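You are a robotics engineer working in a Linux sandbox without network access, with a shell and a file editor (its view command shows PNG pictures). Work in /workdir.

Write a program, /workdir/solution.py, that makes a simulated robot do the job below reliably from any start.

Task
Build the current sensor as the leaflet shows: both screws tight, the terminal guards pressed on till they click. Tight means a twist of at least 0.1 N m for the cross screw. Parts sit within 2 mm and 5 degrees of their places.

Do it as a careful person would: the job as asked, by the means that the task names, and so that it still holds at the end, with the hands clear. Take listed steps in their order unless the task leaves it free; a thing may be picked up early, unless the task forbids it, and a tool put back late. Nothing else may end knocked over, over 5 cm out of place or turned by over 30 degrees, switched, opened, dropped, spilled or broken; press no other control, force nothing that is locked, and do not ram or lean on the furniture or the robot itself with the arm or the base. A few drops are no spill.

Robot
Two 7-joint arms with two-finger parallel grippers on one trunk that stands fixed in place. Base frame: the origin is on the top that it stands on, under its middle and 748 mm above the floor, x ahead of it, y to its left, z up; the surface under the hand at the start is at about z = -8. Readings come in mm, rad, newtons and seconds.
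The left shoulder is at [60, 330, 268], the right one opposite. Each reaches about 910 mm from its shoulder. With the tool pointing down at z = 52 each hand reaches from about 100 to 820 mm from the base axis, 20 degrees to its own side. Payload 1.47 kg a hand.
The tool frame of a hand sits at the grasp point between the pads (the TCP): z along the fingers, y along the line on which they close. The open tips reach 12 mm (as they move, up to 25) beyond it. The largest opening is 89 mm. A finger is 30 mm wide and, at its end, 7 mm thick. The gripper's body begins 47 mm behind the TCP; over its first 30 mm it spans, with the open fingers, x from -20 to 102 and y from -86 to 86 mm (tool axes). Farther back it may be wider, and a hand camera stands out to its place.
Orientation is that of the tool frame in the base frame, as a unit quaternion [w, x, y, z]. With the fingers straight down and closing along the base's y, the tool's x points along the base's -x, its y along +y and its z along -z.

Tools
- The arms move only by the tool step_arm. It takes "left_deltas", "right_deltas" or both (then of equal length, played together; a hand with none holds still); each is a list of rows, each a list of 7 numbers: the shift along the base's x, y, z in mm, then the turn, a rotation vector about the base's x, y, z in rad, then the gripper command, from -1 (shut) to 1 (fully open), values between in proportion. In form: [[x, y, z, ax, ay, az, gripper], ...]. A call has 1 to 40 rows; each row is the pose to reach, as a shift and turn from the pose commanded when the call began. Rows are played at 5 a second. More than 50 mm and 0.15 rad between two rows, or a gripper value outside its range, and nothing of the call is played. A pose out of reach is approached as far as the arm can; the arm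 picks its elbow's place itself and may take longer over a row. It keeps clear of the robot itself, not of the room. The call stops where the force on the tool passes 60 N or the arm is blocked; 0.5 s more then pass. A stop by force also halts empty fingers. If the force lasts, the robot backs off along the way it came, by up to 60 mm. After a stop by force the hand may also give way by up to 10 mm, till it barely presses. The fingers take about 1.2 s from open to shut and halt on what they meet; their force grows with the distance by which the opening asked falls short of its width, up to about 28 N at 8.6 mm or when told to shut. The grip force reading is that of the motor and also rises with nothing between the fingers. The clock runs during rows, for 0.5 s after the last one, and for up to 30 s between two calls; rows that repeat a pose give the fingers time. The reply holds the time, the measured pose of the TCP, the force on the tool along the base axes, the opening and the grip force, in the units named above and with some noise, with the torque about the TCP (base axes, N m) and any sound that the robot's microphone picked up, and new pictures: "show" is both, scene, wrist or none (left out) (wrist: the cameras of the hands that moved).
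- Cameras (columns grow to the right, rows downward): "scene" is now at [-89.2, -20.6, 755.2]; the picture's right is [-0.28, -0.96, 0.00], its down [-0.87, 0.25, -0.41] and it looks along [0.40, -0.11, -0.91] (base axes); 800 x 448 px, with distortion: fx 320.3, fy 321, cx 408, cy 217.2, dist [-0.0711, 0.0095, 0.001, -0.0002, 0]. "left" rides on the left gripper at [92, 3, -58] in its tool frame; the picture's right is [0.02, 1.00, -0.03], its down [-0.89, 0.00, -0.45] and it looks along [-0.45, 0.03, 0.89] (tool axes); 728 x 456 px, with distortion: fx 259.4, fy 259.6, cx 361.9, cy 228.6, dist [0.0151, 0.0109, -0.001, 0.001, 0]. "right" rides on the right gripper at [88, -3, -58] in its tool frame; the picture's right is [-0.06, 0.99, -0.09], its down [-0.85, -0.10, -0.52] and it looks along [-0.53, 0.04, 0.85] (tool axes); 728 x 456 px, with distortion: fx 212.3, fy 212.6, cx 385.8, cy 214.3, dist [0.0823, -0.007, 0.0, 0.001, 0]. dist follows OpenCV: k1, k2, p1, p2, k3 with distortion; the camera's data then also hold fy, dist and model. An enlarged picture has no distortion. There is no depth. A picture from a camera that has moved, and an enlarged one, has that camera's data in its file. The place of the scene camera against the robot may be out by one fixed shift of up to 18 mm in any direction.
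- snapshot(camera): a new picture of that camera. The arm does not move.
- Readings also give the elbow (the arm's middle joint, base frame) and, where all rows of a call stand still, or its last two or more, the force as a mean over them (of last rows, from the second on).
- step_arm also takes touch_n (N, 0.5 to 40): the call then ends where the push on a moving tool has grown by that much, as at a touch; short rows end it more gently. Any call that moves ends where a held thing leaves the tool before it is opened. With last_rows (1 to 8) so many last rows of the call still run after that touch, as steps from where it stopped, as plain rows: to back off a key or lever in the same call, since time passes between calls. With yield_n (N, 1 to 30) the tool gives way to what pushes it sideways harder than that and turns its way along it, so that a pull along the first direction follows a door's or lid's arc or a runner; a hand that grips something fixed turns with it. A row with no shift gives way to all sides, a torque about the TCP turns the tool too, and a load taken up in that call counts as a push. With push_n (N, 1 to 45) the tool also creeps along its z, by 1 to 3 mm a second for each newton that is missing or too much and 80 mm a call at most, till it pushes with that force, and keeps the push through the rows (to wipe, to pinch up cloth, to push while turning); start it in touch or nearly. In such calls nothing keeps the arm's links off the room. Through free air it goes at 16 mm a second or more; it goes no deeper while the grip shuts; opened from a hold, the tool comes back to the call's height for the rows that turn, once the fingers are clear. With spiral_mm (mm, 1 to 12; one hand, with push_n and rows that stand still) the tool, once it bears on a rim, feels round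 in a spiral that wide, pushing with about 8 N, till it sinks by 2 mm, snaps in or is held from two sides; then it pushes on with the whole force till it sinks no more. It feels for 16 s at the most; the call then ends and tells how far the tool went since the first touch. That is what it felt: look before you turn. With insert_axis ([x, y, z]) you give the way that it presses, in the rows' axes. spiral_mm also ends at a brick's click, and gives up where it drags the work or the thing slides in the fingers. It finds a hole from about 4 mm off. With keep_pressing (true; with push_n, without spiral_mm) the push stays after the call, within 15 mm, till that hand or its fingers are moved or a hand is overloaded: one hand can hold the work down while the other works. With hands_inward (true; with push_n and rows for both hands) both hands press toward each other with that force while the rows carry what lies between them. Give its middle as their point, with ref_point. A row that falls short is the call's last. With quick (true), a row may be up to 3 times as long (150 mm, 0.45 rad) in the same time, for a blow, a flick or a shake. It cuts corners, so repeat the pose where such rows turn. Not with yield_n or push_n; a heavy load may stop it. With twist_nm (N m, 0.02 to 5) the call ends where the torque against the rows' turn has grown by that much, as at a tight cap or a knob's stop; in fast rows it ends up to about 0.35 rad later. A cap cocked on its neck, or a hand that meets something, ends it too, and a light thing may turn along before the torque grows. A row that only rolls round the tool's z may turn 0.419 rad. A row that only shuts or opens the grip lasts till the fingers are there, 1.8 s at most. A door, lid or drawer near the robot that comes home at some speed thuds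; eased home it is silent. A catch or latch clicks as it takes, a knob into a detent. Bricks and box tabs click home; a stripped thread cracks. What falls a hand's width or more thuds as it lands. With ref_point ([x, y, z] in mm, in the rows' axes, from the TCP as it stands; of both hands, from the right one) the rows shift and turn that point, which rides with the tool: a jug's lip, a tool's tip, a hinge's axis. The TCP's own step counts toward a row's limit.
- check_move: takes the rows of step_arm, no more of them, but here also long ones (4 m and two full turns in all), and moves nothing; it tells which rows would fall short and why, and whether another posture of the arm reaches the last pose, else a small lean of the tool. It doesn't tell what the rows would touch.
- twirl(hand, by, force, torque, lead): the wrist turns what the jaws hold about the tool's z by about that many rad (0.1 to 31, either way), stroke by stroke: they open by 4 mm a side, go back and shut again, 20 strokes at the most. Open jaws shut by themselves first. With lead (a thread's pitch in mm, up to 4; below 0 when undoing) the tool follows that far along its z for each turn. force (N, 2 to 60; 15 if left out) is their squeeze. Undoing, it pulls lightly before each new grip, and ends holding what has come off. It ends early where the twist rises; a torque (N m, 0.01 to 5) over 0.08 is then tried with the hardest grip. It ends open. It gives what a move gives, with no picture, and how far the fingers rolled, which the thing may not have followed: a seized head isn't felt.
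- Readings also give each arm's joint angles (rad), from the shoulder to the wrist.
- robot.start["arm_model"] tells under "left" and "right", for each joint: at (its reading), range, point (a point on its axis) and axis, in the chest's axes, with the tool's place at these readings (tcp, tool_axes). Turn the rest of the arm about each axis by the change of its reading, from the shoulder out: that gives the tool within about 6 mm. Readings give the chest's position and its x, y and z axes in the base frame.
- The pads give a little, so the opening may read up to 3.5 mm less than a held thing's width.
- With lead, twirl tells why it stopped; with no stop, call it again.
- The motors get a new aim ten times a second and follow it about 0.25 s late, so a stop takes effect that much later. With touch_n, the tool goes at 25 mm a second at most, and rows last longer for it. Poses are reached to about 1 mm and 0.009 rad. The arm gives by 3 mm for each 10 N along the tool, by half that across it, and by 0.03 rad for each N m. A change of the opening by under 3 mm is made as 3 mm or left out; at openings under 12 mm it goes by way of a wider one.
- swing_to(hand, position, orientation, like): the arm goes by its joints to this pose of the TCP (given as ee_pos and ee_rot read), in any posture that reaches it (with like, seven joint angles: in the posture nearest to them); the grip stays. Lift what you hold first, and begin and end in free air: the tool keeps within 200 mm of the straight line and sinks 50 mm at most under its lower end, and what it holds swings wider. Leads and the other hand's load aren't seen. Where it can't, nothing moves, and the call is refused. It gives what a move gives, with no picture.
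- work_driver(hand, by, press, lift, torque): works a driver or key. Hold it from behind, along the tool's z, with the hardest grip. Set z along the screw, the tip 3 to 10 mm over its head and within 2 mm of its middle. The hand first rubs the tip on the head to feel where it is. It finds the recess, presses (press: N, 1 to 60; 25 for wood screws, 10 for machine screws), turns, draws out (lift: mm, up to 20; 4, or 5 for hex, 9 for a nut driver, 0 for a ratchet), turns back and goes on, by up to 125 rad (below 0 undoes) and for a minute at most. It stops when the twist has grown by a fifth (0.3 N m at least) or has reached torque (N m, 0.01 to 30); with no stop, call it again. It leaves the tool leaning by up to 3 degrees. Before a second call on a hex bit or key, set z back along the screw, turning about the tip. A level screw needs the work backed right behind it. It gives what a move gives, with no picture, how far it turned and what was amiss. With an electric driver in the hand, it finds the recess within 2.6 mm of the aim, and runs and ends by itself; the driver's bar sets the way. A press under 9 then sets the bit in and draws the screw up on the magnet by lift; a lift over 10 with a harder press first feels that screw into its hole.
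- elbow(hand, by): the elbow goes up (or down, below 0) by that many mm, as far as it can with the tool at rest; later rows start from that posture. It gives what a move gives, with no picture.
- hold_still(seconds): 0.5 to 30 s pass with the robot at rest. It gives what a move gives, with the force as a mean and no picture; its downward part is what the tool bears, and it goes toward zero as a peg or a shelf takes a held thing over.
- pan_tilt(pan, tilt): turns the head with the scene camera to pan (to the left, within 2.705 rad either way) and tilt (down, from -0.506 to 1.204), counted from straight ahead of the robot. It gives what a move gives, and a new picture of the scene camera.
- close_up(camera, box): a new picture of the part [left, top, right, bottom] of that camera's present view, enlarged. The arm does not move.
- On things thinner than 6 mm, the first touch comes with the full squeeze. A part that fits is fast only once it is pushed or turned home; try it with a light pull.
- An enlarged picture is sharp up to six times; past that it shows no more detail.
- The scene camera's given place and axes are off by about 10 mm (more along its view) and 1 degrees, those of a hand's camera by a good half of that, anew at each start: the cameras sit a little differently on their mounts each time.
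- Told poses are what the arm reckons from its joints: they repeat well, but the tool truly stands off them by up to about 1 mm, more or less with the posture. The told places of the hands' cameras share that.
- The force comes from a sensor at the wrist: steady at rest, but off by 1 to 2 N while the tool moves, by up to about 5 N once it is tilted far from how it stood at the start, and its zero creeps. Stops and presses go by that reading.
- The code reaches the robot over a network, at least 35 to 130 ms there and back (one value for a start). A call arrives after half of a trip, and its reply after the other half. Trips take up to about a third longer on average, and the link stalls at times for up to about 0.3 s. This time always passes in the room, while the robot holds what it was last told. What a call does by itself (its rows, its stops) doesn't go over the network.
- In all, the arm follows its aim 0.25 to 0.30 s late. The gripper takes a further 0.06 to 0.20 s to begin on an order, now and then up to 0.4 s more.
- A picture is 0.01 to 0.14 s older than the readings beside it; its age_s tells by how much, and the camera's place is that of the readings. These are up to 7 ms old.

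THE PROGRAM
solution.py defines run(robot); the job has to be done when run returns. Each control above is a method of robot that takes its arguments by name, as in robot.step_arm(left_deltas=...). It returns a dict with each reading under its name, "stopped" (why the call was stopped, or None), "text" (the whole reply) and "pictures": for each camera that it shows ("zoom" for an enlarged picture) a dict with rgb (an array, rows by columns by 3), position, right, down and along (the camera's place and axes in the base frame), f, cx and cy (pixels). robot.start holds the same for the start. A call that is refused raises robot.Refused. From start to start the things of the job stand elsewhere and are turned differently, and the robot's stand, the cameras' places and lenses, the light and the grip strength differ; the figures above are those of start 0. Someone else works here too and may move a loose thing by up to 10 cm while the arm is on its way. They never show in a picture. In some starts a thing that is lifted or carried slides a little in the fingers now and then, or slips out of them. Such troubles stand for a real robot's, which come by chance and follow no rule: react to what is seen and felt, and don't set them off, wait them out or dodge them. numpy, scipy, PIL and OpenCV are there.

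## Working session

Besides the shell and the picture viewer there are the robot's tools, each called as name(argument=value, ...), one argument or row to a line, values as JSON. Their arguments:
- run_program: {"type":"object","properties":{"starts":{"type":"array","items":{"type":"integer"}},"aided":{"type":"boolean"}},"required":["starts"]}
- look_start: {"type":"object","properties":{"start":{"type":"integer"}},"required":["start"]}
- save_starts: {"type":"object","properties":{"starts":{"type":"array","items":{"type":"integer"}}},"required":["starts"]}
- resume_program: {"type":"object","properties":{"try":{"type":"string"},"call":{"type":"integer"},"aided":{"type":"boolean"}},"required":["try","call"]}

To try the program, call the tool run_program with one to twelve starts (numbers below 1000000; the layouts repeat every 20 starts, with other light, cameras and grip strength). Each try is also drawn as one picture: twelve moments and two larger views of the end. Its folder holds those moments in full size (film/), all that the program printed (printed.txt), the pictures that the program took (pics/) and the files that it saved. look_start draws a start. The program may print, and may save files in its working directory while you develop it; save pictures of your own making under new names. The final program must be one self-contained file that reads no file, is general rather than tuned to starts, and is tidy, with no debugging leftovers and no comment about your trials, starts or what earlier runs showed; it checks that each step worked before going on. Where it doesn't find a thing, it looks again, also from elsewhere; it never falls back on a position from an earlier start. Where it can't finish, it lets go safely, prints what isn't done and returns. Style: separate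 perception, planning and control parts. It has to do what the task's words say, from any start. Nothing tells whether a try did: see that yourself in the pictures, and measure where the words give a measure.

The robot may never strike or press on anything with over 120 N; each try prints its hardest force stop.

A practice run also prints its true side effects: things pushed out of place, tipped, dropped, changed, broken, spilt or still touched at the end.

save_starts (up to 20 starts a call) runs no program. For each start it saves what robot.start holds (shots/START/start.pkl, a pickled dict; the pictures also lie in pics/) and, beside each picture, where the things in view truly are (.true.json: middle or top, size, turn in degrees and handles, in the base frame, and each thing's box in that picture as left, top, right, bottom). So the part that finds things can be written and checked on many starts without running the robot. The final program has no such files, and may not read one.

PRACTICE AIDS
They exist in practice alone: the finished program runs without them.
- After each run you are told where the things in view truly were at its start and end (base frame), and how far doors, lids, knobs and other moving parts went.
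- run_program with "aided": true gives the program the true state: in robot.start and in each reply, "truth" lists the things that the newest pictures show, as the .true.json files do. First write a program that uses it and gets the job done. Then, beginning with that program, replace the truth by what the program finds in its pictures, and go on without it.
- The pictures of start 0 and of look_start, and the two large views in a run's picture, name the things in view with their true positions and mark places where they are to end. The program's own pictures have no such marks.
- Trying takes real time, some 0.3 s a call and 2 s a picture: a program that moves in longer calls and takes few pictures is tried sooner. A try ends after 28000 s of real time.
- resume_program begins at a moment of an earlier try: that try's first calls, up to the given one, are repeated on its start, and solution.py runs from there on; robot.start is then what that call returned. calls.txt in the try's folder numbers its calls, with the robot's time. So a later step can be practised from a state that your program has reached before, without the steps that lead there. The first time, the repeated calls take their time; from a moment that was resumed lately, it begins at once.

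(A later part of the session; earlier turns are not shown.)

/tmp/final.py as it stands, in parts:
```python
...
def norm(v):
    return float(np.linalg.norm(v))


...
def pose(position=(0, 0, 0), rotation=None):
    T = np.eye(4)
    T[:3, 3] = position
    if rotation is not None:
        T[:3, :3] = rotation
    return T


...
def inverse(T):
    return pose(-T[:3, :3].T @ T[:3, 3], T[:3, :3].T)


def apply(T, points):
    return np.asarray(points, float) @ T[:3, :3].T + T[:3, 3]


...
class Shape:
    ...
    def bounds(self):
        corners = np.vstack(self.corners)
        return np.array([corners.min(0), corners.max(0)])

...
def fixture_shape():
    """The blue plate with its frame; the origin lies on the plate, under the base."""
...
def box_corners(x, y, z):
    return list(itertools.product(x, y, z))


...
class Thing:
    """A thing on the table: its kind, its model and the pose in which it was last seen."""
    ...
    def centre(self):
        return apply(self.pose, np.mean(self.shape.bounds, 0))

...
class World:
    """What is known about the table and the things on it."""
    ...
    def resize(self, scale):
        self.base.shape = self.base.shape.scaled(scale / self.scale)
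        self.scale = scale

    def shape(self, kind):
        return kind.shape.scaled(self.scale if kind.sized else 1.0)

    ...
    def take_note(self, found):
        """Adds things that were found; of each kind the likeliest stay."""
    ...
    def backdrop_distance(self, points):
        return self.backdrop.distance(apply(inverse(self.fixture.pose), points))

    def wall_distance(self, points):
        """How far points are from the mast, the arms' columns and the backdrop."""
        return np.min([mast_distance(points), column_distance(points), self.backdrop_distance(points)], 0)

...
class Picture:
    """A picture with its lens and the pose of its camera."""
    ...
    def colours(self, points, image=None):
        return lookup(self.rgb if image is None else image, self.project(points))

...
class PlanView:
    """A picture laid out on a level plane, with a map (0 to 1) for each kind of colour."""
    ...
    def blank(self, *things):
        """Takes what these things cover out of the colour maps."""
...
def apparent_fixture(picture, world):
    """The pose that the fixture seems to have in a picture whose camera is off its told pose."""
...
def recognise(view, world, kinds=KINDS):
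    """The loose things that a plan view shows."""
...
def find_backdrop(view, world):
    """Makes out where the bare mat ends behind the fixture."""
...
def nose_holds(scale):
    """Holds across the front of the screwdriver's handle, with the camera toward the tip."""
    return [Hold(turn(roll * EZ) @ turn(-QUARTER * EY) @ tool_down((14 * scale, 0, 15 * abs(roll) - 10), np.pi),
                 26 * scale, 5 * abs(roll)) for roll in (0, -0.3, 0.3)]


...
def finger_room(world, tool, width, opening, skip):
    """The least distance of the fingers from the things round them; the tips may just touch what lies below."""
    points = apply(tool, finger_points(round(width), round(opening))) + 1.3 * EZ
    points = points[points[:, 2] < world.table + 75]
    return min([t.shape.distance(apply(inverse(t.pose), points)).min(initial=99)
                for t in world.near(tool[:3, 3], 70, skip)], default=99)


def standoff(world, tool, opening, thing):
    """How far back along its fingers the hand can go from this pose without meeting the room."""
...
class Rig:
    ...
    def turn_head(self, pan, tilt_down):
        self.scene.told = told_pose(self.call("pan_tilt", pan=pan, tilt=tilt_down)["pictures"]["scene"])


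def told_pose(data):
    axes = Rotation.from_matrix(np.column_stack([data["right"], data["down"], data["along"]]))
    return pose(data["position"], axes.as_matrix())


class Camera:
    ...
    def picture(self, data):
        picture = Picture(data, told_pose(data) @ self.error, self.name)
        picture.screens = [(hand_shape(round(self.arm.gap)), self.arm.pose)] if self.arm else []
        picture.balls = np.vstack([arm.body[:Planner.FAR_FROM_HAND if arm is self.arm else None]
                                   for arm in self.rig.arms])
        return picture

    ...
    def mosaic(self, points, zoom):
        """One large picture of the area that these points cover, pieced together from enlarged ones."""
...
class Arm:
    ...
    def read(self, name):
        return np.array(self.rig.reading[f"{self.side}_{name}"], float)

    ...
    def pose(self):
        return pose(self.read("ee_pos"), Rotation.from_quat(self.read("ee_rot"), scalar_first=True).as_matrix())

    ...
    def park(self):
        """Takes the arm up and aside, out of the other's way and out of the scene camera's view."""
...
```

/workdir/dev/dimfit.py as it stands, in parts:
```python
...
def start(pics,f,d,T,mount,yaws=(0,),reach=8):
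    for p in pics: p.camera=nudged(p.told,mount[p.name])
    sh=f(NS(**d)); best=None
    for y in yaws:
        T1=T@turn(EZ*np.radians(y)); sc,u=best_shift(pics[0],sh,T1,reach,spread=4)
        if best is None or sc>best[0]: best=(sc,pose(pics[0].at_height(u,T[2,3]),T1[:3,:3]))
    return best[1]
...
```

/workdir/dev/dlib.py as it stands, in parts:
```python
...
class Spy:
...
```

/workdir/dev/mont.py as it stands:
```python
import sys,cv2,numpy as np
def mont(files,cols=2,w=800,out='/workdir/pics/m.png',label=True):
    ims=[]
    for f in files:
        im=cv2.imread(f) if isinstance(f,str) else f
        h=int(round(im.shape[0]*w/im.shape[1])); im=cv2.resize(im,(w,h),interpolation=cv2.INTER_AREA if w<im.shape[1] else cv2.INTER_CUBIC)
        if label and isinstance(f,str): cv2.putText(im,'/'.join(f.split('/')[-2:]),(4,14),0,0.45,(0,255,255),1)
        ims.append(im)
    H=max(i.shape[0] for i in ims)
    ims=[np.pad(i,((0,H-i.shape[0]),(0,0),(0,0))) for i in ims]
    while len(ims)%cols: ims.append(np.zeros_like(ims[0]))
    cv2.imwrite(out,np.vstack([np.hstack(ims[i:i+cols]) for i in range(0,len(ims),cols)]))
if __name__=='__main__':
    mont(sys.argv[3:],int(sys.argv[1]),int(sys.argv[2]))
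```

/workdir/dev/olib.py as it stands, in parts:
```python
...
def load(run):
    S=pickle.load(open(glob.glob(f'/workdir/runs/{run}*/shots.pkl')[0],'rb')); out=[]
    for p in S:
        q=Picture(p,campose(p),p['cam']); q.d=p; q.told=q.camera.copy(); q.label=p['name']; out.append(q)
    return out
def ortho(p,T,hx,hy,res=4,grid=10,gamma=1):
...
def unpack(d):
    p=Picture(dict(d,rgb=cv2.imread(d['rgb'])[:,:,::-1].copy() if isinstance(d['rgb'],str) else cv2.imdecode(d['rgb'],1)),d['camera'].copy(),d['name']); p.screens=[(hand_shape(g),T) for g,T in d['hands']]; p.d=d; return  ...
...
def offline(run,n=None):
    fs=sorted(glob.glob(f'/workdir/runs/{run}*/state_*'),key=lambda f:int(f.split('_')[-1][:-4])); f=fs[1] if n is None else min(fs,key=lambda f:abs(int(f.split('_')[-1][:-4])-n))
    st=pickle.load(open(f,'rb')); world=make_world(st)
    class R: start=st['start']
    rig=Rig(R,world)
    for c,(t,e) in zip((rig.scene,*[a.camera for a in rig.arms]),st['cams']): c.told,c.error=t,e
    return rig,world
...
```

View /workdir/pics/a.png

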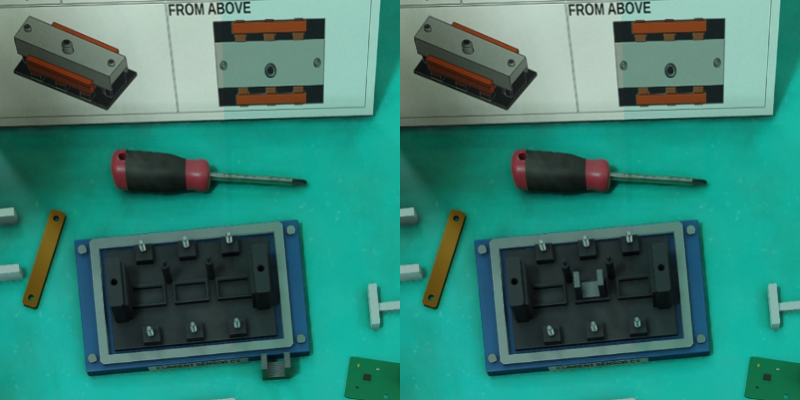

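```bash
cd /workdir; cat dev/t24.py; cat dev/t14.py; cat > /tmp/t.py <<'EOF'
exec(open('/workdir/dev/olib.py').read())
log=lambda *a:None
rig,world=offline('046_start151',1037)
D=pickle.load(open('/workdir/runs/046_start151/kept.pkl','rb'))
d=next(d for d in D if d['label']=='look' and d['n']==1066)
sv=[d for d in D if d['label']=='survey']; print([s['n'] for s in sv][:8])
for s in sv[:6]:
    view=PlanView(unpack(s),(-80,-660),(700,660),world.table+7,2.0)
    world.backdrop=find_backdrop(view,world)
    t=Thing(DRIVER,world.shape(DRIVER),d['fit']); world.things=[x for x in world.things if x.kind is not DRIVER]+[t]
    print(s['n'],'wall',world.wall_distance(t.centre),[ (round(finger_room(world,t.pose@h.tool,h.width,h.width+10,[t]),1),standoff(world,t.pose@h.tool,h.width+10,t)) for h in nose_holds(world.scale)])
    print(view.picture.colours(apply(t.pose,[(0,0,z) for z in (5,12,50,92)])))
im=np.hstack([view.rgb[:,:,::-1].astype(np.uint8)]+[cv2.cvtColor((255*view.maps[k]).astype(np.uint8),cv2.COLOR_GRAY2BGR) for k in ('other','warm')])
cv2.imwrite('/workdir/pics/a.png',im)
EOF
python3 /tmp/t.py
```

```text
# t24.py RUN call : why no plan after a close look
exec(open('/workdir/dev/olib.py').read())
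run,n=sys.argv[1],int(sys.argv[2]); rig,w0=offline(run,n)
D=pickle.load(open(glob.glob(f'/workdir/runs/{run}*/kept.pkl')[0],'rb')); d=min((d for d in D if d['label']=='look'),key=lambda d:abs(d['n']-n))
w=make_world(d['world']); w0.things=w.things; w0.fixture,w0.base=w.fixture,w.base; world=w0; rebackdrop(run,world)
t=min((t for t in world.things[2:] if t.kind.name==d['kind']),key=lambda t:norm(t.pose[:3,3]-d['prior'][:3,3])); t.pose=d['fit']
print(t.pose.round(2),world.table,[(o.kind and o.kind.name,(inverse(t.pose)@o.pose)[:3,3],np.degrees(heading(inverse(t.pose)@o.pose))) for o in world.near(t.centre,t.radius+10,[t])])
for h in fitting_holds(t,world.scale):
    T=t.pose@h.tool; low=apply(T, finger_ends(h.width, 2) + tip_reach(h.width) * EZ)[:, 2].min()-world.table
    print(h.tool[:3,3],'low',round(low,1),'room',round(finger_room(world,T,h.width,h.width+5,[t]),1),'standoff',standoff(world,T,h.width+5,t))
R=rough_holds(t,world.table); print(len(R),len(free_holds(world,t,R)))
print(sorted([(round(finger_room(world,t.pose@h.tool,h.width,h.width+5,[t]),1),standoff(world,t.pose@h.tool,h.width+5,t)) for h in R])[::-1][:30])
ims=[draw(unpack(e),[(o.shape,o.pose) for o in [t,*world.near(t.centre,t.radius+10,[t])]],2,0.8) for e in D if e['n']==d['n']]; mont(ims[:2],2,800)
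stage=next(s for s in STAGES if s.kind is t.kind)
for p in plan_fitting(rig.planners,world,t,stage.seat(len(world.fitted(t.kind)),world.scale)),plan_moving(rig.planners,world,t): print(p and (p.arm.side,p.cost,p.hold.tool[:3,3],p.hold.tool[:3,2]))
exec(open('/workdir/dev/olib.py').read())
NAMES={'core':'steel core','bar':'copper bar','sensing block':'sensing block','board':'long circuit board','hood':'sensor hood','screw':'cross screw','terminal guard':'terminal guard','screwdriver':'cross screwdriver'}
from collections import defaultdict
TP=defaultdict(list);FP=defaultdict(list);MISS=defaultdict(list); bad=[];BD={};BIM=[]
def snap(p,c,text,t=None):
    q=p.cropped(np.array([c]),35 if t is None or t.kind.small else 85); im=draw(q,[(t.shape,t.pose)] if t else [],3); im=cv2.resize(im,(240,240),interpolation=cv2.INTER_AREA); cv2.putText(im,text,(2,12),0,0.42,(0,255,255),1); bad.append(im)
for run in sorted(glob.glob('runs/008*')):
    D=pickle.load(open(f'{run}/survey.pkl','rb')); truth={(x['name'],tuple(x['centre'])):x for d in D for x in (d['truth'] or [])}
    for d in D:
        if d['label']!='mosaic' or (d['name']=='scene')!=(sys.argv[1]=='scene'): continue
        p=unpack(d); w=World(); w.resize(d['scale']); w.fixture.pose=d['fixture']; w.base.pose=d['base']; w.table=d['fixture'][2,3]-10
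        t0=time.time(); c=d.get('tool',np.eye(4))[:2,3]
        lo,hi=((-80,-660),(700,660)) if p.name=='scene' else (c-(330,290),c+(250,290))
        v=PlanView(p,lo,hi,w.table+7,2.0)
        if p.name=='scene': w.backdrop=BD[run]=find_backdrop(v,w); im=v.rgb[:,:,::-1].copy(); im[w.backdrop_distance(v.points-5*EZ)<0]*=(0.6,0.6,1); im[w.backdrop_distance(v.points+70*EZ)<0]+=(0,0,80); BIM.append(np.ascontiguousarray(np.rot90(np.clip(im,0,255).astype(np.uint8))[:,::-1]))
        else: w.backdrop=pickle.load(open('/tmp/bd.pkl','rb'))[run]
        F=recognise(v,w); dt=time.time()-t0; hit=set()
        for t in F:
            k=[k for k in truth if k[0]==NAMES.get(t.kind.name) and norm((np.array(k[1])-t.centre)[:2])<(9 if t.kind.small else 16)]
            if not t.kind.sized: k=[t.kind.name] if norm(apply(inverse(w.fixture.pose),t.centre)[:2]-{'bar rack':(-230,70),'board rack':(225,-25),'screw holder':(0,-120)}[t.kind.name])<6 else []
            (TP if k else FP)[t.kind.name].append(round(t.trust,2)); hit|=set(k)
            if (k and t.trust<0.42) or (not k and t.trust>0.42): snap(p,t.centre,f"{'TP' if k else 'FP'} {run[-3:]} {t.kind.name[:9]} {t.note[0]:.2f} {t.note[1]:.2f}",t)
        for k in truth:
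            c=np.array(k[1])
            if k[0] in NAMES.values() and k not in hit and p.contains(p.project(c),20) and (c[:2]>np.add(lo,20)).all() and (c[:2]<np.add(hi,-20)).all() and unscreened(p,c[None])[0] and p.colours(c).any(): MISS[k[0]].append(run[-3:]); snap(p,c,f'MISS {run[-3:]} {k[0]}')
    print(run[-3:],round(dt,1),end='; ')
print()
for k in KINDS: print(k.name,'TP',len(TP[k.name]),np.sort(TP[k.name])[:5],np.median(TP[k.name]),'FP',np.sort(FP[k.name])[::-1][:6])
if BD: pickle.dump(BD,open('/tmp/bd.pkl','wb')); mont(BIM,4,480,'/workdir/pics/b.png')
print(dict(MISS)); mont(bad[:40],8,240)
[69, 143, 779, 1056, 1096, 1136, 1174, 1210]
69 wall 11.637777506742783 [(np.float64(19.6), 0), (np.float64(9.8), 0), (np.float64(22.0), 0)]
[[115  59  65]
 [135  96 101]
 [ 43  55  51]
 [109  47  52]]
143 wall 11.637777506742783 [(np.float64(19.6), 0), (np.float64(9.8), 0), (np.float64(22.0), 0)]
[[116  60  66]
 [136  96 100]
 [ 41  53  49]
 [109  47  52]]
779 wall 11.637777506742783 [(np.float64(19.6), 0), (np.float64(9.8), 0), (np.float64(22.0), 0)]
[[119  60  66]
 [139  95 102]
 [ 42  54  50]
 [110  47  55]]
1056 wall 11.637777506742783 [(np.float64(19.6), 0), (np.float64(9.8), 0), (np.float64(22.0), 0)]
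[[131  56  64]
 [159  93 101]
 [ 46  52  50]
 [121  43  51]]
1096 wall 11.637777506742783 [(np.float64(19.6), 0), (np.float64(9.8), 0), (np.float64(22.0), 0)]
[[76 92 86]
 [70 44 41]
 [28 32 31]
 [31 37 33]]
1136 wall 11.637777506742783 [(np.float64(19.6), 0), (np.float64(9.8), 0), (np.float64(22.0), 0)]
[[60 79 70]
 [66 43 38]
 [29 34 30]
 [34 37 33]]
```

View /workdir/pics/a.png

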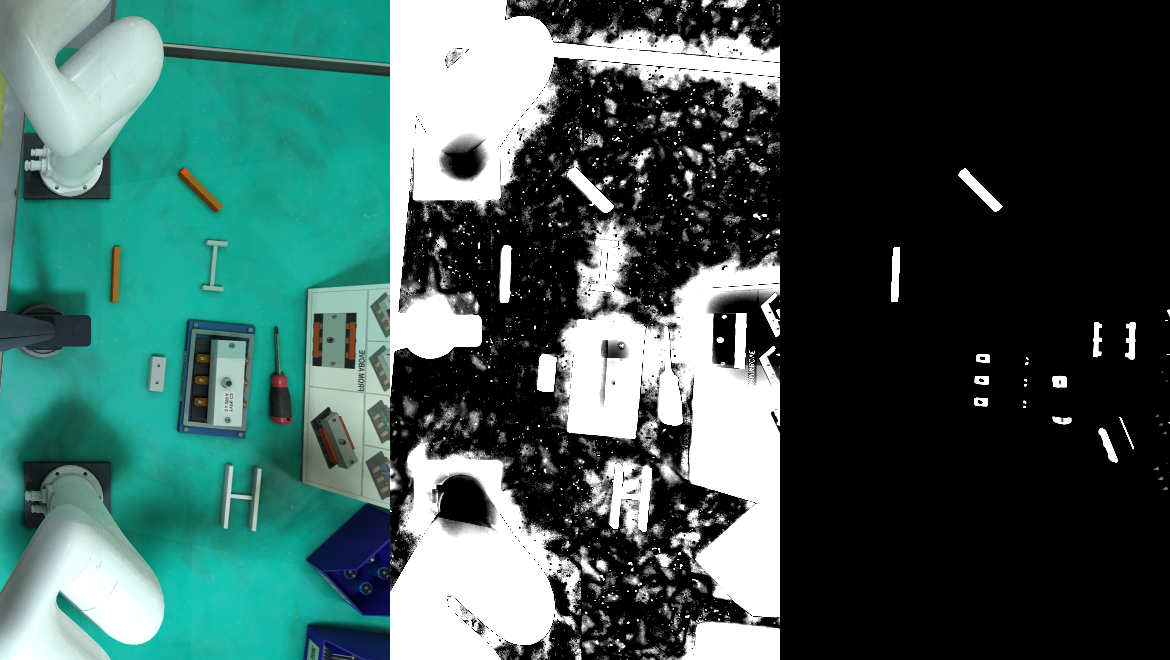

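```bash
cd /workdir; ls runs | sed 's/_start/ /' | awk '{a[$1]=a[$1]" "$2} END{for(k in a)print k":"a[k]}' | sort; ls runs/046_start151 | grep -v state_ ; ls shots | tr '\n' ' '; ls shots/3 shots/3/pics; head -c 600 shots/3/pics/*scene.true.json
```

```text
004: 14
005: 14
006: 14
007: 16 2
008: 100 106 109 110 112 113 117 118
009: 109
010: 109
011: 109
012: 109
013: 109
014: 109
015: 109
016: 109
017: 109
018: 109
019: 109
020: 109
021: 109
022: 109
023: 109
024: 109
025: 109
026: 109
027: 109 114
028: 100 101 102 103 104 105 106 107
029: 124 126 128 131
030: 124 126 128 131
031: 124
032: 124
033: 124
034: 128
035: 120 121 122 123 125 127 129 130 132 133 144 146
037: 150 153 170 173
038: 153 173
039: 153 173
040: 153
041: 153
042: 134 135 136 137 138 139 143 148 152 164 190 193
043: 164
044: 164
045: 116 136
046: 140 141 142 145 147 149 151 156 157 166 172 184
calls.txt
film
film.png
kept
kept.pkl
log.txt
printed.txt
solution.py
0 1 10 1000 1001 11 12 13 14 15 16 17 18 19 2 20 21 3 33 4 40 41 5 53 6 7 73 8 9 93 shots/3:
pics
start.pkl

shots/3/pics:
000_left.json
000_left.png
000_left.true.json
000_right.json
000_right.png
000_right.true.json
000_scene.json
000_scene.png
000_scene.true.json
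{"time_s": 0.0, "things": [{"name": "steel core", "centre": [224.0, 324.0, 3.0], "size": [28.0, 15.0, 22.0], "yaw": -85.0, "tilt": 0, "foot_top_z": [-8.0, 14.0], "box": [262, 227, 278, 237]}, {"name": "copper bar", "centre": [477.0, 418.0, -6.0], "size": [15.0, 99.0, 4.0], "yaw": -99.0, "tilt": 0, "foot_top_z": [-8.0, -4.0], "box": [244, 131, 261, 162]}, {"name": "sensing block", "centre": [280.0, 465.0, -1.0], "size": [24.0, 20.0, 14.0], "yaw": -70.0, "tilt": 0, "foot_top_z": [-8.0, 6.0]}, {"name": "steel core", "centre": [311.0, 366.0, 3.0], "size": [28.0, 15.0, 22.0], "yaw": -64.0, "tilt": 
```

```bash
cd /workdir; cat src/24_calibrate.py; sed -n 1,110p src/20_picture.py
```

```text
def find_fixture(picture, world, low, high, yaws, step):
    view = PlanView(picture, low, high, world.table + PLATE_THICKNESS + 3, step)
    found = view.peaks(FIXTURE_PATTERN, yaws, world.scale, 0.3, 60, 1)
    return shifted(found[0][1], -3 * EZ) if found else None


def apparent_fixture(picture, world):
    """The pose that the fixture seems to have in a picture whose camera is off its told pose."""
    middle, yaw = world.fixture.pose[:2, 3], heading(world.fixture.pose)
    T = find_fixture(picture, world, middle - 180, middle + 180, yaw + np.linspace(-0.12, 0.12, 7), 2)
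    if T is None:
        return None
    for spread, reach, stride in ((6, 9, 0.025), (2, 3, 0.008)):
        options = []
        for farther, spin in itertools.product(np.arange(-4, 5) * stride, np.arange(-2, 3) * stride):
            moved = pose(T[:3, 3] + farther * (T[:3, 3] - picture.eye), rot(EZ * spin) @ T[:3, :3])
            options.append(best_shift(picture, world.fixture.shape, moved, reach, [(world.base.shape, moved)], spread))
        T = max(options, key=first)[1]
    return T


def rough_camera_error(pictures, seeming, world):
    """The camera's error and the fixture's pose that explain how the fixture seemed to stand."""
    corners = lifted(rectangle(*world.fixture.shape.bounds[1, :2]), 3)
    pixels = [p.project(apply(T, corners)) for p, T in zip(pictures, seeming)]
    sigma = np.array([6, 6, 6, 0.012, 0.012, 0.012, 30, 30, 10, 0.001, 0.001, 0.1])

    def misfit(x):
        points = apply(nudged(world.fixture.pose, x[6:]), corners)
        return np.concatenate([x / sigma] + [(p.pixels(apply(inverse(nudged(p.camera, x)), points)) - u).ravel() / 2
                                             for p, u in zip(pictures, pixels)])

    x = least_squares(misfit, np.zeros(12), x_scale=sigma, loss="soft_l1").x
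    return nudged(np.eye(4), x), nudged(world.fixture.pose, x[6:])


def refine_camera_error(pictures, things, reach):
    """Fits the things' edges in all pictures; moves cameras and things, and gives the camera's shift and a size factor."""
    pairs = list(itertools.product(range(len(pictures)), range(len(things))))
    sightings = [Sighting(pictures[i], *things[k].screen, reach, [t.screen for t in things if t is not things[k]])
                 for i, k in pairs]
    sigma = np.concatenate([[0.02], np.repeat([5, 0.01], 3), np.tile([5, 5, 5, 0.003, 0.003, 0.05], len(things)),
                            np.tile(np.repeat([0.15, 0.0006], 3), len(pictures))])

    def model(x):
        error, *nudges = x[1:].reshape(-1, 6)
        return [apply(inverse(nudged(nudged(pictures[i].camera, error), nudges[len(things) + i]))
                      @ nudged(things[k].pose, nudges[k]), s.points * (1 + k * x[0])) for (i, k), s in zip(pairs, sightings)]

    x = settle(sightings, model, np.zeros(len(sigma)), sigma, reach / 3)
    for picture in pictures:
        picture.camera = nudged(picture.camera, x[1:])
    for k, thing in enumerate(things):
        thing.pose = nudged(thing.pose, x[7 + 6 * k:])
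    return nudged(np.eye(4), x[1:]), 1 + x[0]


def find_base(pictures, world):
    """Finds the base in the fixture, either way round, and its size."""
    options = []
    for factor, spin in itertools.product(np.linspace(0.93, 1.09, 11) / world.scale, np.linspace(-0.04, 0.04, 5)):
        shape, T = world.base.shape.scaled(factor), world.fixture.pose @ turn(EZ * spin)
        shifts = [best_shift(p, shape, T, 7) for p in pictures[:2]]
        options.append((sum(score for score, _ in shifts), factor, max(shifts, key=first)[1]))
    _, factor, T = max(options, key=first)
    world.resize(world.scale * factor)
    return max((fit_pose(pictures, world.base.shape, T @ turn(EZ * way_round), (2, 2, 0.3, 0, 0, 0.02), 1.0,
                         [world.fixture.screen]) for way_round in (0, np.pi)), key=lambda fit: fit.support).pose


def error_by_fingers(pictures, error, tool):
    """Corrects a hand camera's error so that it sees the fingers where they are."""
    for picture in pictures:
        picture.camera, picture.screens = picture.camera @ error, []
    fit = fit_pose(pictures, fingers_shape(), tool, (0.5, 0.5, 1, 0, 0, 0.005), 2.5, frame=tool)
    log('fingers', fit.support, (inverse(tool) @ fit.pose)[:3, 3])  # DEV
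    camera = pictures[0].camera
    return inverse(camera) @ tool @ inverse(fit.pose) @ camera if fit.support > 0.55 else np.eye(4)


def calibrate(pictures, finger_pictures, tool, world):
    """Finds a hand camera's error, the size of the parts and the poses of fixture and base; None if it can't."""
    seeming = [apparent_fixture(p, world) for p in pictures]
    pictures, seeming = [p for p, T in zip(pictures, seeming) if T is not None], [T for T in seeming if T is not None]
    if len(pictures) < 3:
        return None
    error, world.fixture.pose = rough_camera_error(pictures, seeming, world)
    for picture in pictures:
        picture.camera = picture.camera @ error
    for reach in (3, 2, 1.2, 0.8):
        error = error @ refine_camera_error(pictures, [world.fixture], reach)[0]
    world.base.pose = find_base(pictures, world)
    for reach in (1.0, 0.6, 0.6):
        shift, factor = refine_camera_error(pictures, [world.fixture, world.base], reach)
        error = error @ shift
        world.resize(world.scale * factor)
    fit = fit_pose(pictures, *world.base.screen, (1, 1, 0.3, 0, 0, 0.01), 0.6, [world.fixture.screen])
    shift = error_by_fingers(finger_pictures, error, tool)
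    rise = np.mean([(p.camera @ shift - p.camera)[2, 3] for p in pictures])
    for thing in (world.fixture, world.base):
        thing.pose = pose(thing.pose[:3, 3] + rise * EZ, rot(EZ * heading(thing.pose)))
    world.table = world.fixture.pose[2, 3] - PLATE_THICKNESS
    log('calibrated', fit.support, world.scale, error[:3, 3], rotvec(error) * 1e3, fit.pose[:3, 3], fit.pose[2, :2] * 1e3, np.degrees(heading(fit.pose)), (inverse(world.fixture.pose) @ fit.pose)[:3, 3])  # DEV
    return error @ shift if fit.support > 0.3 else None
# ----------------------------------------------------------------------------------------------
# Perception: pictures and the fit of edge models to them
# ----------------------------------------------------------------------------------------------

class Picture:
    """A picture with its lens and the pose of its camera."""

    DIRECTIONS = 8

    def __init__(self, data, camera, name):
        self.rgb = data["rgb"]
        self.camera = camera
        self.name = name
        self.focal = np.array([data["f"], data.get("fy", data["f"])], float)
        self.centre = np.array([data["cx"], data["cy"]], float)
        self.dist = np.array(data.get("dist", np.zeros(5)), float)
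        self.size = np.array(self.rgb.shape[1::-1])
        self.screens, self.balls = [], np.zeros((0, 4))
        self._cache = {}

    @property
    def eye(self):
        return self.camera[:3, 3]

    def pixels(self, local):
        """Pixels of points given in the camera's frame; points out of sight land far outside."""
        depth = local[..., 2:]
        p = local[..., :2] / np.maximum(depth, 1e-3)
        if self.dist.any():
            k1, k2, p1, p2, k3 = self.dist
            x, y = p[..., :1], p[..., 1:]
            r2 = np.minimum(x * x + y * y, 5.0)
            p = p * (1 + r2 * (k1 + r2 * (k2 + r2 * k3))) + (r2 < 5) * np.concatenate(
                [2 * p1 * x * y + p2 * (r2 + 2 * x * x), p1 * (r2 + 2 * y * y) + 2 * p2 * x * y], -1)
        return np.where(depth > 1, np.clip(p * self.focal + self.centre, -1e4, 1e4), -1e4)

    def project(self, points):
        return self.pixels(apply(inverse(self.camera), points))

    def contains(self, pixels, margin=0):
        return ((pixels >= margin) & (pixels <= self.size - 1 - margin)).all(-1)

    def rays(self, pixels):
        p = (np.asarray(pixels, float) - self.centre) / self.focal
        if self.dist.any():
            p = cv2.undistortPoints(p.reshape(-1, 1, 2), np.eye(3), self.dist).reshape(p.shape)
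        return unit(np.concatenate([p, np.ones_like(p[..., :1])], -1)) @ self.camera[:3, :3].T

    def at_height(self, pixels, z):
        rays = self.rays(pixels)
        return self.eye + rays * (z - self.eye[2]) / np.minimum(rays[..., 2:], -1e-3)

    def density(self, point):
        """Pixels for each mm at that point."""
        return self.focal[0] / max(apply(inverse(self.camera), point)[2], 20.0)

    def spread(self, point, length):
        """A length at that point in pixels, rounded to one of a few steps."""
        return min((2, 3, 4, 6, 9, 13), key=lambda n: abs(n - length * self.density(point)))

    def colours(self, points, image=None):
        return lookup(self.rgb if image is None else image, self.project(points))

    def tones(self, blur):
        key = ("tones", blur)
        if key not in self._cache:
            self._cache[key] = cv2.GaussianBlur(self.rgb.astype(np.float32), (0, 0), blur)
        return self._cache[key]

    def edge_maps(self, spread):
        """For each direction of a normal, how clearly an edge runs within spread pixels (0 to 1)."""
        key = ("edges", spread)
        if key not in self._cache:
            tones = self.tones(1.0)
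            level = np.sqrt(tones.mean(2) + 20) / 12
            gx, gy = (cv2.Sobel(tones, cv2.CV_32F, *d, scale=1 / 8) for d in ((1, 0), (0, 1)))
            xx, yy, xy = (gx * gx).sum(2), (gy * gy).sum(2), (gx * gy).sum(2)
            power = (xx + yy) / level ** 2
            strength = power / (power + 25 + 6 * np.median(power[::4, ::4]))
            angle = np.arctan2(2 * xy, xx - yy)
            disc = cv2.getStructuringElement(cv2.MORPH_ELLIPSE, (spread // 2 * 2 + 1,) * 2)
            maps = []
            for k in range(self.DIRECTIONS):
                match = np.maximum(np.cos(angle - np.float32(2 * np.pi * k / self.DIRECTIONS)), 0) ** 3
                maps.append(cv2.GaussianBlur(cv2.dilate(strength * match, disc), (0, 0), 0.3 + spread / 2))
            self._cache[key] = np.stack(maps)
        return self._cache[key]

    def cropped(self, points, margin):
        """The part of the picture round these points."""
        pixels, rim = self.project(points), margin * self.density(np.mean(points, 0))
        low = np.clip(pixels.min(0) - rim, 0, self.size - 16).astype(int)
        high = np.clip(pixels.max(0) + rim, low + 16, self.size).astype(int)
        (f, fy), (cx, cy) = self.focal, self.centre - low
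        data = dict(rgb=self.rgb[low[1]:high[1], low[0]:high[0]], f=f, fy=fy, cx=cx, cy=cy, dist=self.dist)
        part = Picture(data, self.camera, self.name)
        part.screens = self.screens
        return part


def pieced(tiles, whole):
    """Joins enlarged pictures taken from one place, each as bright as it is in the whole view."""
    f = np.median([t.focal[0] for t in tiles])
    low = np.floor(np.min([-t.centre / t.focal * f for t in tiles], 0))
    size = np.ceil(np.max([(t.size - t.centre) / t.focal * f for t in tiles], 0) - low).astype(int)
    rgb = np.zeros((size[1], size[0], 3), np.uint8)
    for t in tiles:
        ratio = f / t.focal
        warp = np.column_stack([np.diag(ratio), -t.centre * ratio - low])
        probes = np.array(list(itertools.product(np.linspace(0.05, 0.95, 20), repeat=2))) * t.size
```

```bash
cd /workdir; cat > dev/mkset.py <<'EOF'
# collects first surveys of all runs -> /workdir/dev/surveys.pkl
exec(open('/workdir/dev/olib.py').read())
import json
NAMES={'core':'steel core','bar':'copper bar','sensing block':'sensing block','board':'long circuit board','hood':'sensor hood','screw':'cross screw','terminal guard':'terminal guard','screwdriver':'cross screwdriver'}
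INV={v:k for k,v in NAMES.items()}; S={}
for run in sorted(glob.glob('/workdir/runs/0*')):
    if int(run.split('/')[-1][:3])<28 or not os.path.exists(run+'/kept.pkl'): continue
    n=int(run.split('start')[1]); sts=sorted(glob.glob(run+'/state_*'),key=lambda f:int(f.split('_')[-1][:-4]))
    if n in S or not sts or int(sts[0].split('_')[-1][:-4])>110: continue
    try: D=pickle.load(open(run+'/kept.pkl','rb')); st=pickle.load(open(sts[0],'rb'))
    except Exception as e: print(run,e); continue
    sv=[d for d in D if d['label']=='survey']
    if not sv: continue
    truth=[]
    def add(k,c):
        if all(k!=a or norm(np.subtract(c,b)[:2])>(12 if k in('screw','core','sensing block') else 25) for a,b in truth): truth.append((k,np.array(c,float)))
    for f in glob.glob(f'/workdir/shots/{n%20}/pics/*.true.json'):
        for t in json.load(open(f))['things']:
            if t['name'] in INV: add(INV[t['name']],t['centre'])
    fix=[d for d in D if d['label']=='fix']
    S[n]=dict(pic=sv[0],fix=fix[0] if fix else None,scale=st['scale'],table=st['table'],fixture=st['things'][0][1]['pose'],base=st['things'][1][1]['pose'],truth=truth,run=run)
pickle.dump(S,open('/workdir/dev/surveys.pkl','wb')); print(len(S),sorted(S))
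for n,s in sorted(S.items()):
    p=unpack(s['pic']); ring=np.array([(x,k*58,6) for x in range(-80,81,10) for k in (1,-1)]+[(k*92,y,6) for y in range(-50,51,10) for k in (1,-1)],float); ring[:,2]=fixture_shape().bounds[1,2]
    grey=np.median(p.colours(apply(s['fixture'],ring)),0); v=PlanView(p,(-80,-660),(700,660),s['table']+7,2.0)
    inner=(v.points[...,0]>150)&(v.points[...,0]<450)&(abs(v.points[...,1])<400)
    print(n,grey,np.median(v.rgb[inner],0),round(float(np.mean(v.maps['other'][inner]>0.3)),2),end=' | ')
EOF
python3 dev/mkset.py
```

```text
/workdir/runs/029_start124 Ran out of input
/workdir/runs/029_start126 Ran out of input
/workdir/runs/029_start128 Ran out of input
/workdir/runs/029_start131 Ran out of input
53 [100, 101, 102, 103, 104, 105, 106, 107, 116, 120, 121, 122, 123, 124, 125, 126, 127, 128, 129, 130, 131, 132, 133, 134, 135, 136, 137, 138, 139, 140, 141, 142, 143, 144, 145, 146, 147, 148, 149, 150, 151, 152, 153, 156, 157, 164, 166, 170, 172, 173, 184, 190, 193]
100 [108.  106.  103.5] [52. 98. 92.] 0.37 | 101 [131.  130.5 109.5] [ 41. 129.  61.] 0.3 | 102 [115.5 124.5 121. ] [ 46. 128.  89.] 0.28 | 103 [164.5 161.5 149. ] [ 70. 137.  86.] 0.24 | 104 [126.  127.5 119.5] [ 50. 135. 105.] 0.22 | 105 [146. 151. 144.] [ 61. 168.  88.] 0.27 | 106 [134.5 140.5 133. ] [ 39. 165. 108.] 0.26 | 107 [147.5 171.5 155. ] [ 37. 180.  85.] 0.36 | 116 [110.  121.5 111.5] [ 29. 128. 118.] 0.33 | 120 [142. 140. 128.] [ 50. 130.  88.] 0.4 | 121 [127. 137. 138.] [ 41. 139.  98.] 0.3 | 122 [163.5 159.5 132. ] [ 63. 139. 113.] 0.28 | 123 [150.5 163.  145. ] [ 50. 121. 103.] 0.26 | 124 [117. 118. 109.] [ 51. 136.  86.] 0.23 | 125 [106.  118.  109.5] [ 35. 150.  65.] 0.32 | 126 [137.  148.  131.5] [ 33. 129.  92.] 0.25 | 127 [133.5 136.  141. ] [ 40. 168. 117.] 0.36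 | 128 [126.  158.5 149.5] [ 41. 162. 141.] 0.34 | 129 [126.5 147.  146. ] [ 50. 141. 132.] 0.28 | 130 [151.5 169.5 160. ] [ 38. 162. 134.] 0.35 | 131 [124.5 119.  121. ] [ 56. 111.  89.] 0.26 | 132 [123. 130. 122.] [ 47. 134. 118.] 0.28 | 133 [127.  123.  118.5] [ 42. 121.  79.] 0.26 | 134 [123. 137. 134.] [ 30. 124. 100.] 0.33 | 135 [120.  123.5 107. ] [ 60. 125.  70.] 0.31 | 136 [127.  132.5 128. ] [ 30. 138. 125.] 0.34 | 137 [125. 128. 133.] [ 45. 146. 162.] 0.23 | 138 [155. 163. 146.] [ 51. 122. 108.] 0.27 | 139 [157. 148. 138.] [ 73. 132. 125.] 0.29 | 140 [113. 116. 116.] [ 48. 121.  97.] 0.38 | 141 [113.5 115.  112. ] [ 56. 122. 112.] 0.27 | 142 [131. 130. 128.] [ 42. 117.  68.] 0.29 | 143 [140.  155.5 143. ] [ 45. 111.  88.] 0.26 | 144 [133.5 151.5 140.5] [ 53. 162.  86.] 0.23 | 145 [142.  148.  154.5] [ 46. 129. 130.] 0.27 | 146 [153.  167.5 157. ] [ 54. 181. 164.] 0.23 | 147 [132.  136.  131.5] [ 45. 114.  96.] 0.29 | 148 [110.  114.5 120. ] [ 40. 119. 123.] 0.28 | 149 [129.  141.  143.5] [ 57. 140. 140.] 0.28 | 150 [126. 138. 124.] [ 43. 130.  80.] 0.3 | 151 [ 89.5 128.  117. ] [ 25. 157. 138.] 0.49 | 152 [126.  138.  123.5] [ 40. 138.  91.] 0.29 | 153 [115.5 121.  108. ] [ 54. 114.  85.] 0.26 | 156 [122. 128. 114.] [ 71. 150. 111.] 0.26 | 157 [ 99. 101.  96.] [ 58. 116.  79.] 0.21 | 164 [148. 158. 160.] [ 42. 138. 135.] 0.24 | 166 [171.  178.  168.5] [ 66. 152. 102.] 0.22 | 170 [110. 118. 108.] [33. 98. 85.] 0.3 | 172 [157.5 159.  147. ] [ 65. 162.  90.] 0.28 | 173 [130. 140. 141.] [ 57. 127. 133.] 0.26 | 184 [116.  121.5 115. ] [ 53. 159. 104.] 0.23 | 190 [131.5 142.5 129.5] [ 54. 116. 109.] 0.29 | 193 [114.  114.5 102. ] [ 36. 104.  52.] 0.27 | 
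```

```bash
cd /workdir; sed -n 110,130p src/20_picture.py; grep -n "def fixture_shape" -A14 src/16_models.py; cat > dev/t31.py <<'EOF'
# t31.py NAME [starts] : recognition regression on dev/surveys.pkl
import os; os.environ['OMP_NUM_THREADS']=os.environ['OPENBLAS_NUM_THREADS']='1'
exec(open('/workdir/dev/olib.py').read())
import multiprocessing; from collections import defaultdict
cv2.setNumThreads(1); S=pickle.load(open('/workdir/dev/surveys.pkl','rb'))
def setup(n):
    s=S[n]; p=unpack(s['pic']); w=World(); w.resize(s['scale']); w.fixture.pose=s['fixture']; w.base.pose=s['base']; w.table=s['table']
    if 'white_of' in globals(): p.white=white_of(unpack(s['fix']),w)
    return w,PlanView(p,(-80,-660),(700,660),w.table+7,2.0)
def one(n):
    w,v=setup(n); w.backdrop=find_backdrop(v,w); F=recognise(v,w); w.take_note(F)
    v.blank(*[t for t in F if t.trust>PLAIN]); w.backdrop=find_backdrop(v,w)
    out=[]; truth=S[n]['truth']; hit=set()
    for t in w.things[2:]:
        k=[i for i,(name,c) in enumerate(truth) if name==t.kind.name and norm((c-t.centre)[:2])<(10 if t.kind.small else 18)]
        rel=apply(inverse(w.fixture.pose),t.centre)[:2]; hit|=set(k)
        if not t.kind.sized: k=norm(rel-{'bar rack':(-230,70),'board rack':(225,-25),'screw holder':(0,-120)}[t.kind.name])<6
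        if t.kind is DRIVER: k=k or t.trust>0.6
        out.append((t.kind.name,bool(k),round(t.trust,2),t.centre[:2].round(),round(t.note[0],2),round(float(w.backdrop_distance(t.centre)))))
    return n,out,[(name,c[:2]) for i,(name,c) in enumerate(truth) if i not in hit]
if __name__=='__main__':
    with multiprocessing.Pool(2) as P: R=P.map(one,[int(a) for a in sys.argv[2:]] or sorted(S),1)
    pickle.dump(R,open(f'/tmp/reg_{sys.argv[1]}.pkl','wb'))
    for k in KINDS:
        tp=sorted((o[2],n) for n,O,_ in R for o in O if o[0]==k.name and o[1]); fp=sorted(((o[2],n) for n,O,_ in R for o in O if o[0]==k.name and not o[1]),reverse=True)
        f=lambda L:' '.join(f'{a}@{n}' for a,n in L)
        print(k.name,'TP',len(tp),'med',np.median([a for a,_ in tp]),'low',f(tp[:4]),'| FP',len(fp),f(fp[:8]),'| MISS',*[n for n,_,M in R for m in M if m[0]==k.name])
    print('driver room',sorted((o[5],n) for n,O,_ in R for o in O if o[0]=='screwdriver')[:10],'scores',sorted(o[4] for n,O,_ in R for o in O if o[0]=='screwdriver')[:10])
EOF
time python3 dev/t31.py old
```

```text
        probes = np.array(list(itertools.product(np.linspace(0.05, 0.95, 20), repeat=2))) * t.size
        gain = np.median((whole.colours(t.eye + 1e3 * t.rays(probes)) + 1.0) / (lookup(t.rgb, probes) + 1.0), 0)
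        evened = np.clip(t.rgb * gain.astype(np.float32), 1, 255).astype(np.uint8)
        cv2.warpAffine(evened, warp, size.tolist(), rgb, cv2.INTER_LINEAR, cv2.BORDER_TRANSPARENT)
    joined = Picture(dict(rgb=rgb, f=f, cx=-low[0], cy=-low[1]), whole.camera, whole.name)
    joined.screens, joined.balls = whole.screens, whole.balls
    return joined


def lookup(image, pixels):
    """The image's values at these pixels, interpolated."""
    flat = np.asarray(pixels, np.float32).reshape(-1, 2)
    padded = np.zeros((len(flat) // 1024 + 1, 1024, 2), np.float32)
    padded.reshape(-1, 2)[:len(flat)] = flat
    values = cv2.remap(image, padded, None, cv2.INTER_LINEAR, borderMode=cv2.BORDER_REPLICATE)
    return values.reshape(-1, *image.shape[2:])[:len(flat)].reshape(*np.shape(pixels)[:-1], *image.shape[2:])


def unscreened(picture, points, screens=()):
    """Which points the camera sees past the hands and past the screens, given as (shape, pose)."""
    seen = picture.contains(picture.project(points), 3)
32:def fixture_shape():
33-    """The blue plate with its frame; the origin lies on the plate, under the base."""
34-    s = Shape(4.0)
35-    x, y = 87.55, 53.45
36-    s.prism(rectangle(x + 24.5, y + 12.5), -PLATE_THICKNESS, 0, "t")
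37-    s.loop(lifted(rectangle(x, y), 4.55))
38-    s.loop(lifted(rectangle(x + 8.82, y + 8.82, chamfer=3.08), 4.55))
39-    for k in SIGNS:
40-        s.prism(rectangle(4.4, y + 5.7, k * (x + 4.41)), 0, 4.55, "")
41-        s.prism(rectangle(x + 5.7, 4.4, 0, k * (y + 4.41)), 0, 4.55, "")
42-        for j in SIGNS:
43-            s.cylinder(k * (x + 16.79), j * (y + 0.67), 0, 2.62, 4.38, edges="t")
44-    return s
45-
46-
bar rack TP 53 med 0.71 low 0.53@123 0.54@103 0.55@143 0.56@125 | FP 0  | MISS
board rack TP 50 med 0.86 low 0.44@135 0.51@138 0.51@140 0.52@120 | FP 0  | MISS
screw holder TP 53 med 0.63 low 0.44@173 0.52@170 0.55@104 0.55@135 | FP 0  | MISS
screwdriver TP 49 med 0.67 low 0.56@145 0.57@125 0.58@138 0.6@139 | FP 4 0.58@140 0.57@121 0.56@104 0.36@151 | MISS 151
hood TP 50 med 0.93 low 0.86@145 0.86@146 0.89@104 0.9@105 | FP 0  | MISS 151
board TP 53 med 0.79 low 0.41@193 0.42@173 0.69@133 0.69@142 | FP 0  | MISS
terminal guard TP 103 med 0.81 low 0.63@133 0.63@172 0.65@153 0.69@140 | FP 0  | MISS 132 150 152
bar TP 159 med 0.9 low 0.47@107 0.63@107 0.63@146 0.64@126 | FP 0  | MISS
sensing block TP 155 med 0.83 low 0.63@130 0.73@135 0.73@139 0.74@123 | FP 0  | MISS 120 150 170 190
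core TP 154 med 0.87 low 0.72@173 0.75@193 0.76@133 0.77@121 | FP 1 0.38@151 | MISS
screw TP 69 med 0.65 low 0.48@136 0.51@156 0.52@105 0.54@123 | FP 36 0.76@107 0.75@124 0.74@144 0.73@147 0.7@102 0.67@164 0.67@146 0.66@153 | MISS 103 135
driver room [(37, 140), (39, 100), (39, 120), (46, 101), (46, 124), (46, 164), (48, 104), (49, 144), (50, 184), (51, 121)] scores [0.53, 0.98, 1.0, 1.04, 1.07, 1.08, 1.08, 1.09, 1.09, 1.1]
real	5m19.534s
user	10m19.480s
sys	0m3.278s
```

```bash
cd /workdir; cat > /tmp/t.py <<'EOF'
exec(open('/workdir/dev/olib.py').read())
S=pickle.load(open('/workdir/dev/surveys.pkl','rb'))
rim = [(x, k*57.9, 4.55) for x in range(-80, 81, 10) for k in SIGNS]
def wo(p,T):
    g=np.median(p.colours(apply(T,rim)),0); return g/g.mean()
for n in (151,128,122,139,145,107):
    s=S[n]; w=World(); w.resize(s['scale']); w.fixture.pose=s['fixture']; w.base.pose=s['base']; w.table=s['table']
    p=unpack(s['fix']); T=apparent_fixture(p,w)
    D=[d for d in pickle.load(open(s['run']+'/kept.pkl','rb')) if d['label']=='cal']
    print(n,wo(unpack(s['pic']),s['fixture']),wo(p,T),'hands',*[(d['name'][0],wo(unpack(d),apparent_fixture(unpack(d),w))) for d in (D[0],D[2],D[5],D[7])])
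EOF
python3 /tmp/t.py
```

```text
151 [0.81 1.14 1.04] [0.93 1.06 1.01] hands ('l', array([0.91, 1.06, 1.03])) ('l', array([0.91, 1.06, 1.03])) ('r', array([0.94, 1.04, 1.01])) ('r', array([0.92, 1.04, 1.04]))
128 [0.88 1.09 1.03] [0.95 1.03 1.02] hands ('l', array([0.95, 1.03, 1.01])) ('l', array([0.95, 1.04, 1.01])) ('r', array([0.96, 1.03, 1.01])) ('r', array([0.96, 1.03, 1.01]))
122 [1.07 1.06 0.87] [1.1  1.02 0.87] hands ('l', array([1.03, 1.04, 0.93])) ('l', array([1.03, 1.04, 0.93])) ('r', array([0.99, 1.04, 0.97])) ('r', array([1.02, 1.03, 0.95]))
139 [1.06 1.01 0.94] [1.08 0.98 0.94] hands ('l', array([1.07, 0.98, 0.95])) ('l', array([1.08, 0.99, 0.93])) ('r', array([1.09, 0.97, 0.94])) ('r', array([1.11, 0.97, 0.92]))
145 [0.96 1.   1.04] [0.99 0.98 1.03] hands ('l', array([0.99, 0.98, 1.03])) ('l', array([0.98, 0.98, 1.03])) ('r', array([1.  , 0.97, 1.04])) ('r', array([1.  , 0.97, 1.03]))
107 [0.94 1.08 0.98] [0.97 1.03 1.  ] hands ('l', array([0.97, 1.03, 1.  ])) ('l', array([0.97, 1.03, 1.  ])) ('r', array([0.97, 1.03, 1.  ])) ('r', array([0.97, 1.02, 1.01]))
```

save_starts(
  starts=[151,128],
)

```text
shots/151: start.pkl, pics/000_scene.true.json, pics/000_right.true.json, pics/000_left.true.json
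shots/128: start.pkl, pics/000_scene.true.json, pics/000_right.true.json, pics/000_left.true.json
```

```bash
cd /workdir; cat > /tmp/t.py <<'EOF'
exec(open('/workdir/dev/olib.py').read())
S=pickle.load(open('/workdir/dev/surveys.pkl','rb')); ims=[]
for n in (151,128):
    st=pickle.load(open(f'shots/{n}/start.pkl','rb')); d=st['pictures']['scene']; w=Picture(d,told_pose(d),'scene'); m=unpack(S[n]['pic'])
    for p in (w,m):
        ims.append(ortho(p,pose((400,100,0),rot(-QUARTER*EZ)),300,200,1,0))
        F=S[n]['fixture']; print(n,'leaflet',np.percentile(p.colours(apply(F,[(x,y,10) for x in range(-100,100,5) for y in (185,190,195,200)])),80,axis=0),'mat',np.median(p.colours(np.array(box_corners(range(150,300,10),range(-300,300,10),[0]),float)),0))
mont(ims,2,450)
EOF
python3 /tmp/t.py
```

```text
151 leaflet [121.  137.2 126.2] mat [17. 99. 83.]
151 leaflet [179.2 202.  189. ] mat [ 29. 166. 148.]
128 leaflet [ 25. 109.  90.] mat [ 37.  139.  119.5]
128 leaflet [ 47.2 143.2 121. ] mat [ 44. 167. 146.]
```

View /workdir/pics/m.png

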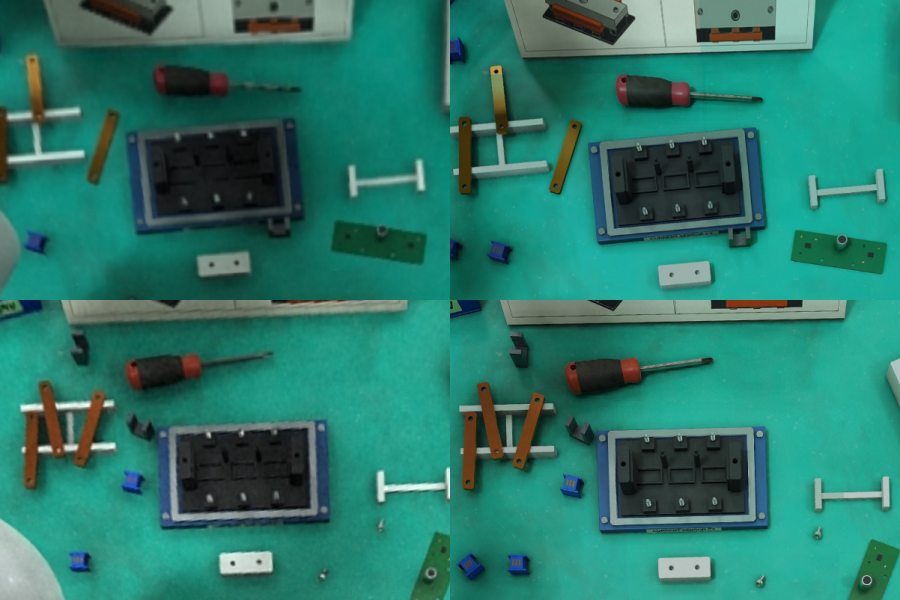

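```bash
cd /workdir; cat > solution.py <<'EOF'
exec(open('/workdir/dev/dlib.py').read())
def run(robot):
    global pieced
    robot=Spy(robot); SPY.append(robot); world=World(); rig=Rig(robot,world); rig.turn_head(0.0,1.15)
    for arm in sorted(rig.arms, key=lambda a: -abs(a.pose[1, 3])): arm.park()
    def pieced(tiles,whole): pickle.dump([dict(rgb=p.rgb,f=p.focal[0],fy=p.focal[1],cx=p.centre[0],cy=p.centre[1],dist=p.dist,camera=p.camera) for p in [whole,*tiles]],open('tiles.pkl','wb'))
    rig.scene.mosaic(np.array(box_corners(np.arange(-60, 700, 20), np.arange(-640, 641, 20), [0])), 4.5)
EOF
```

```text
(no output)
```

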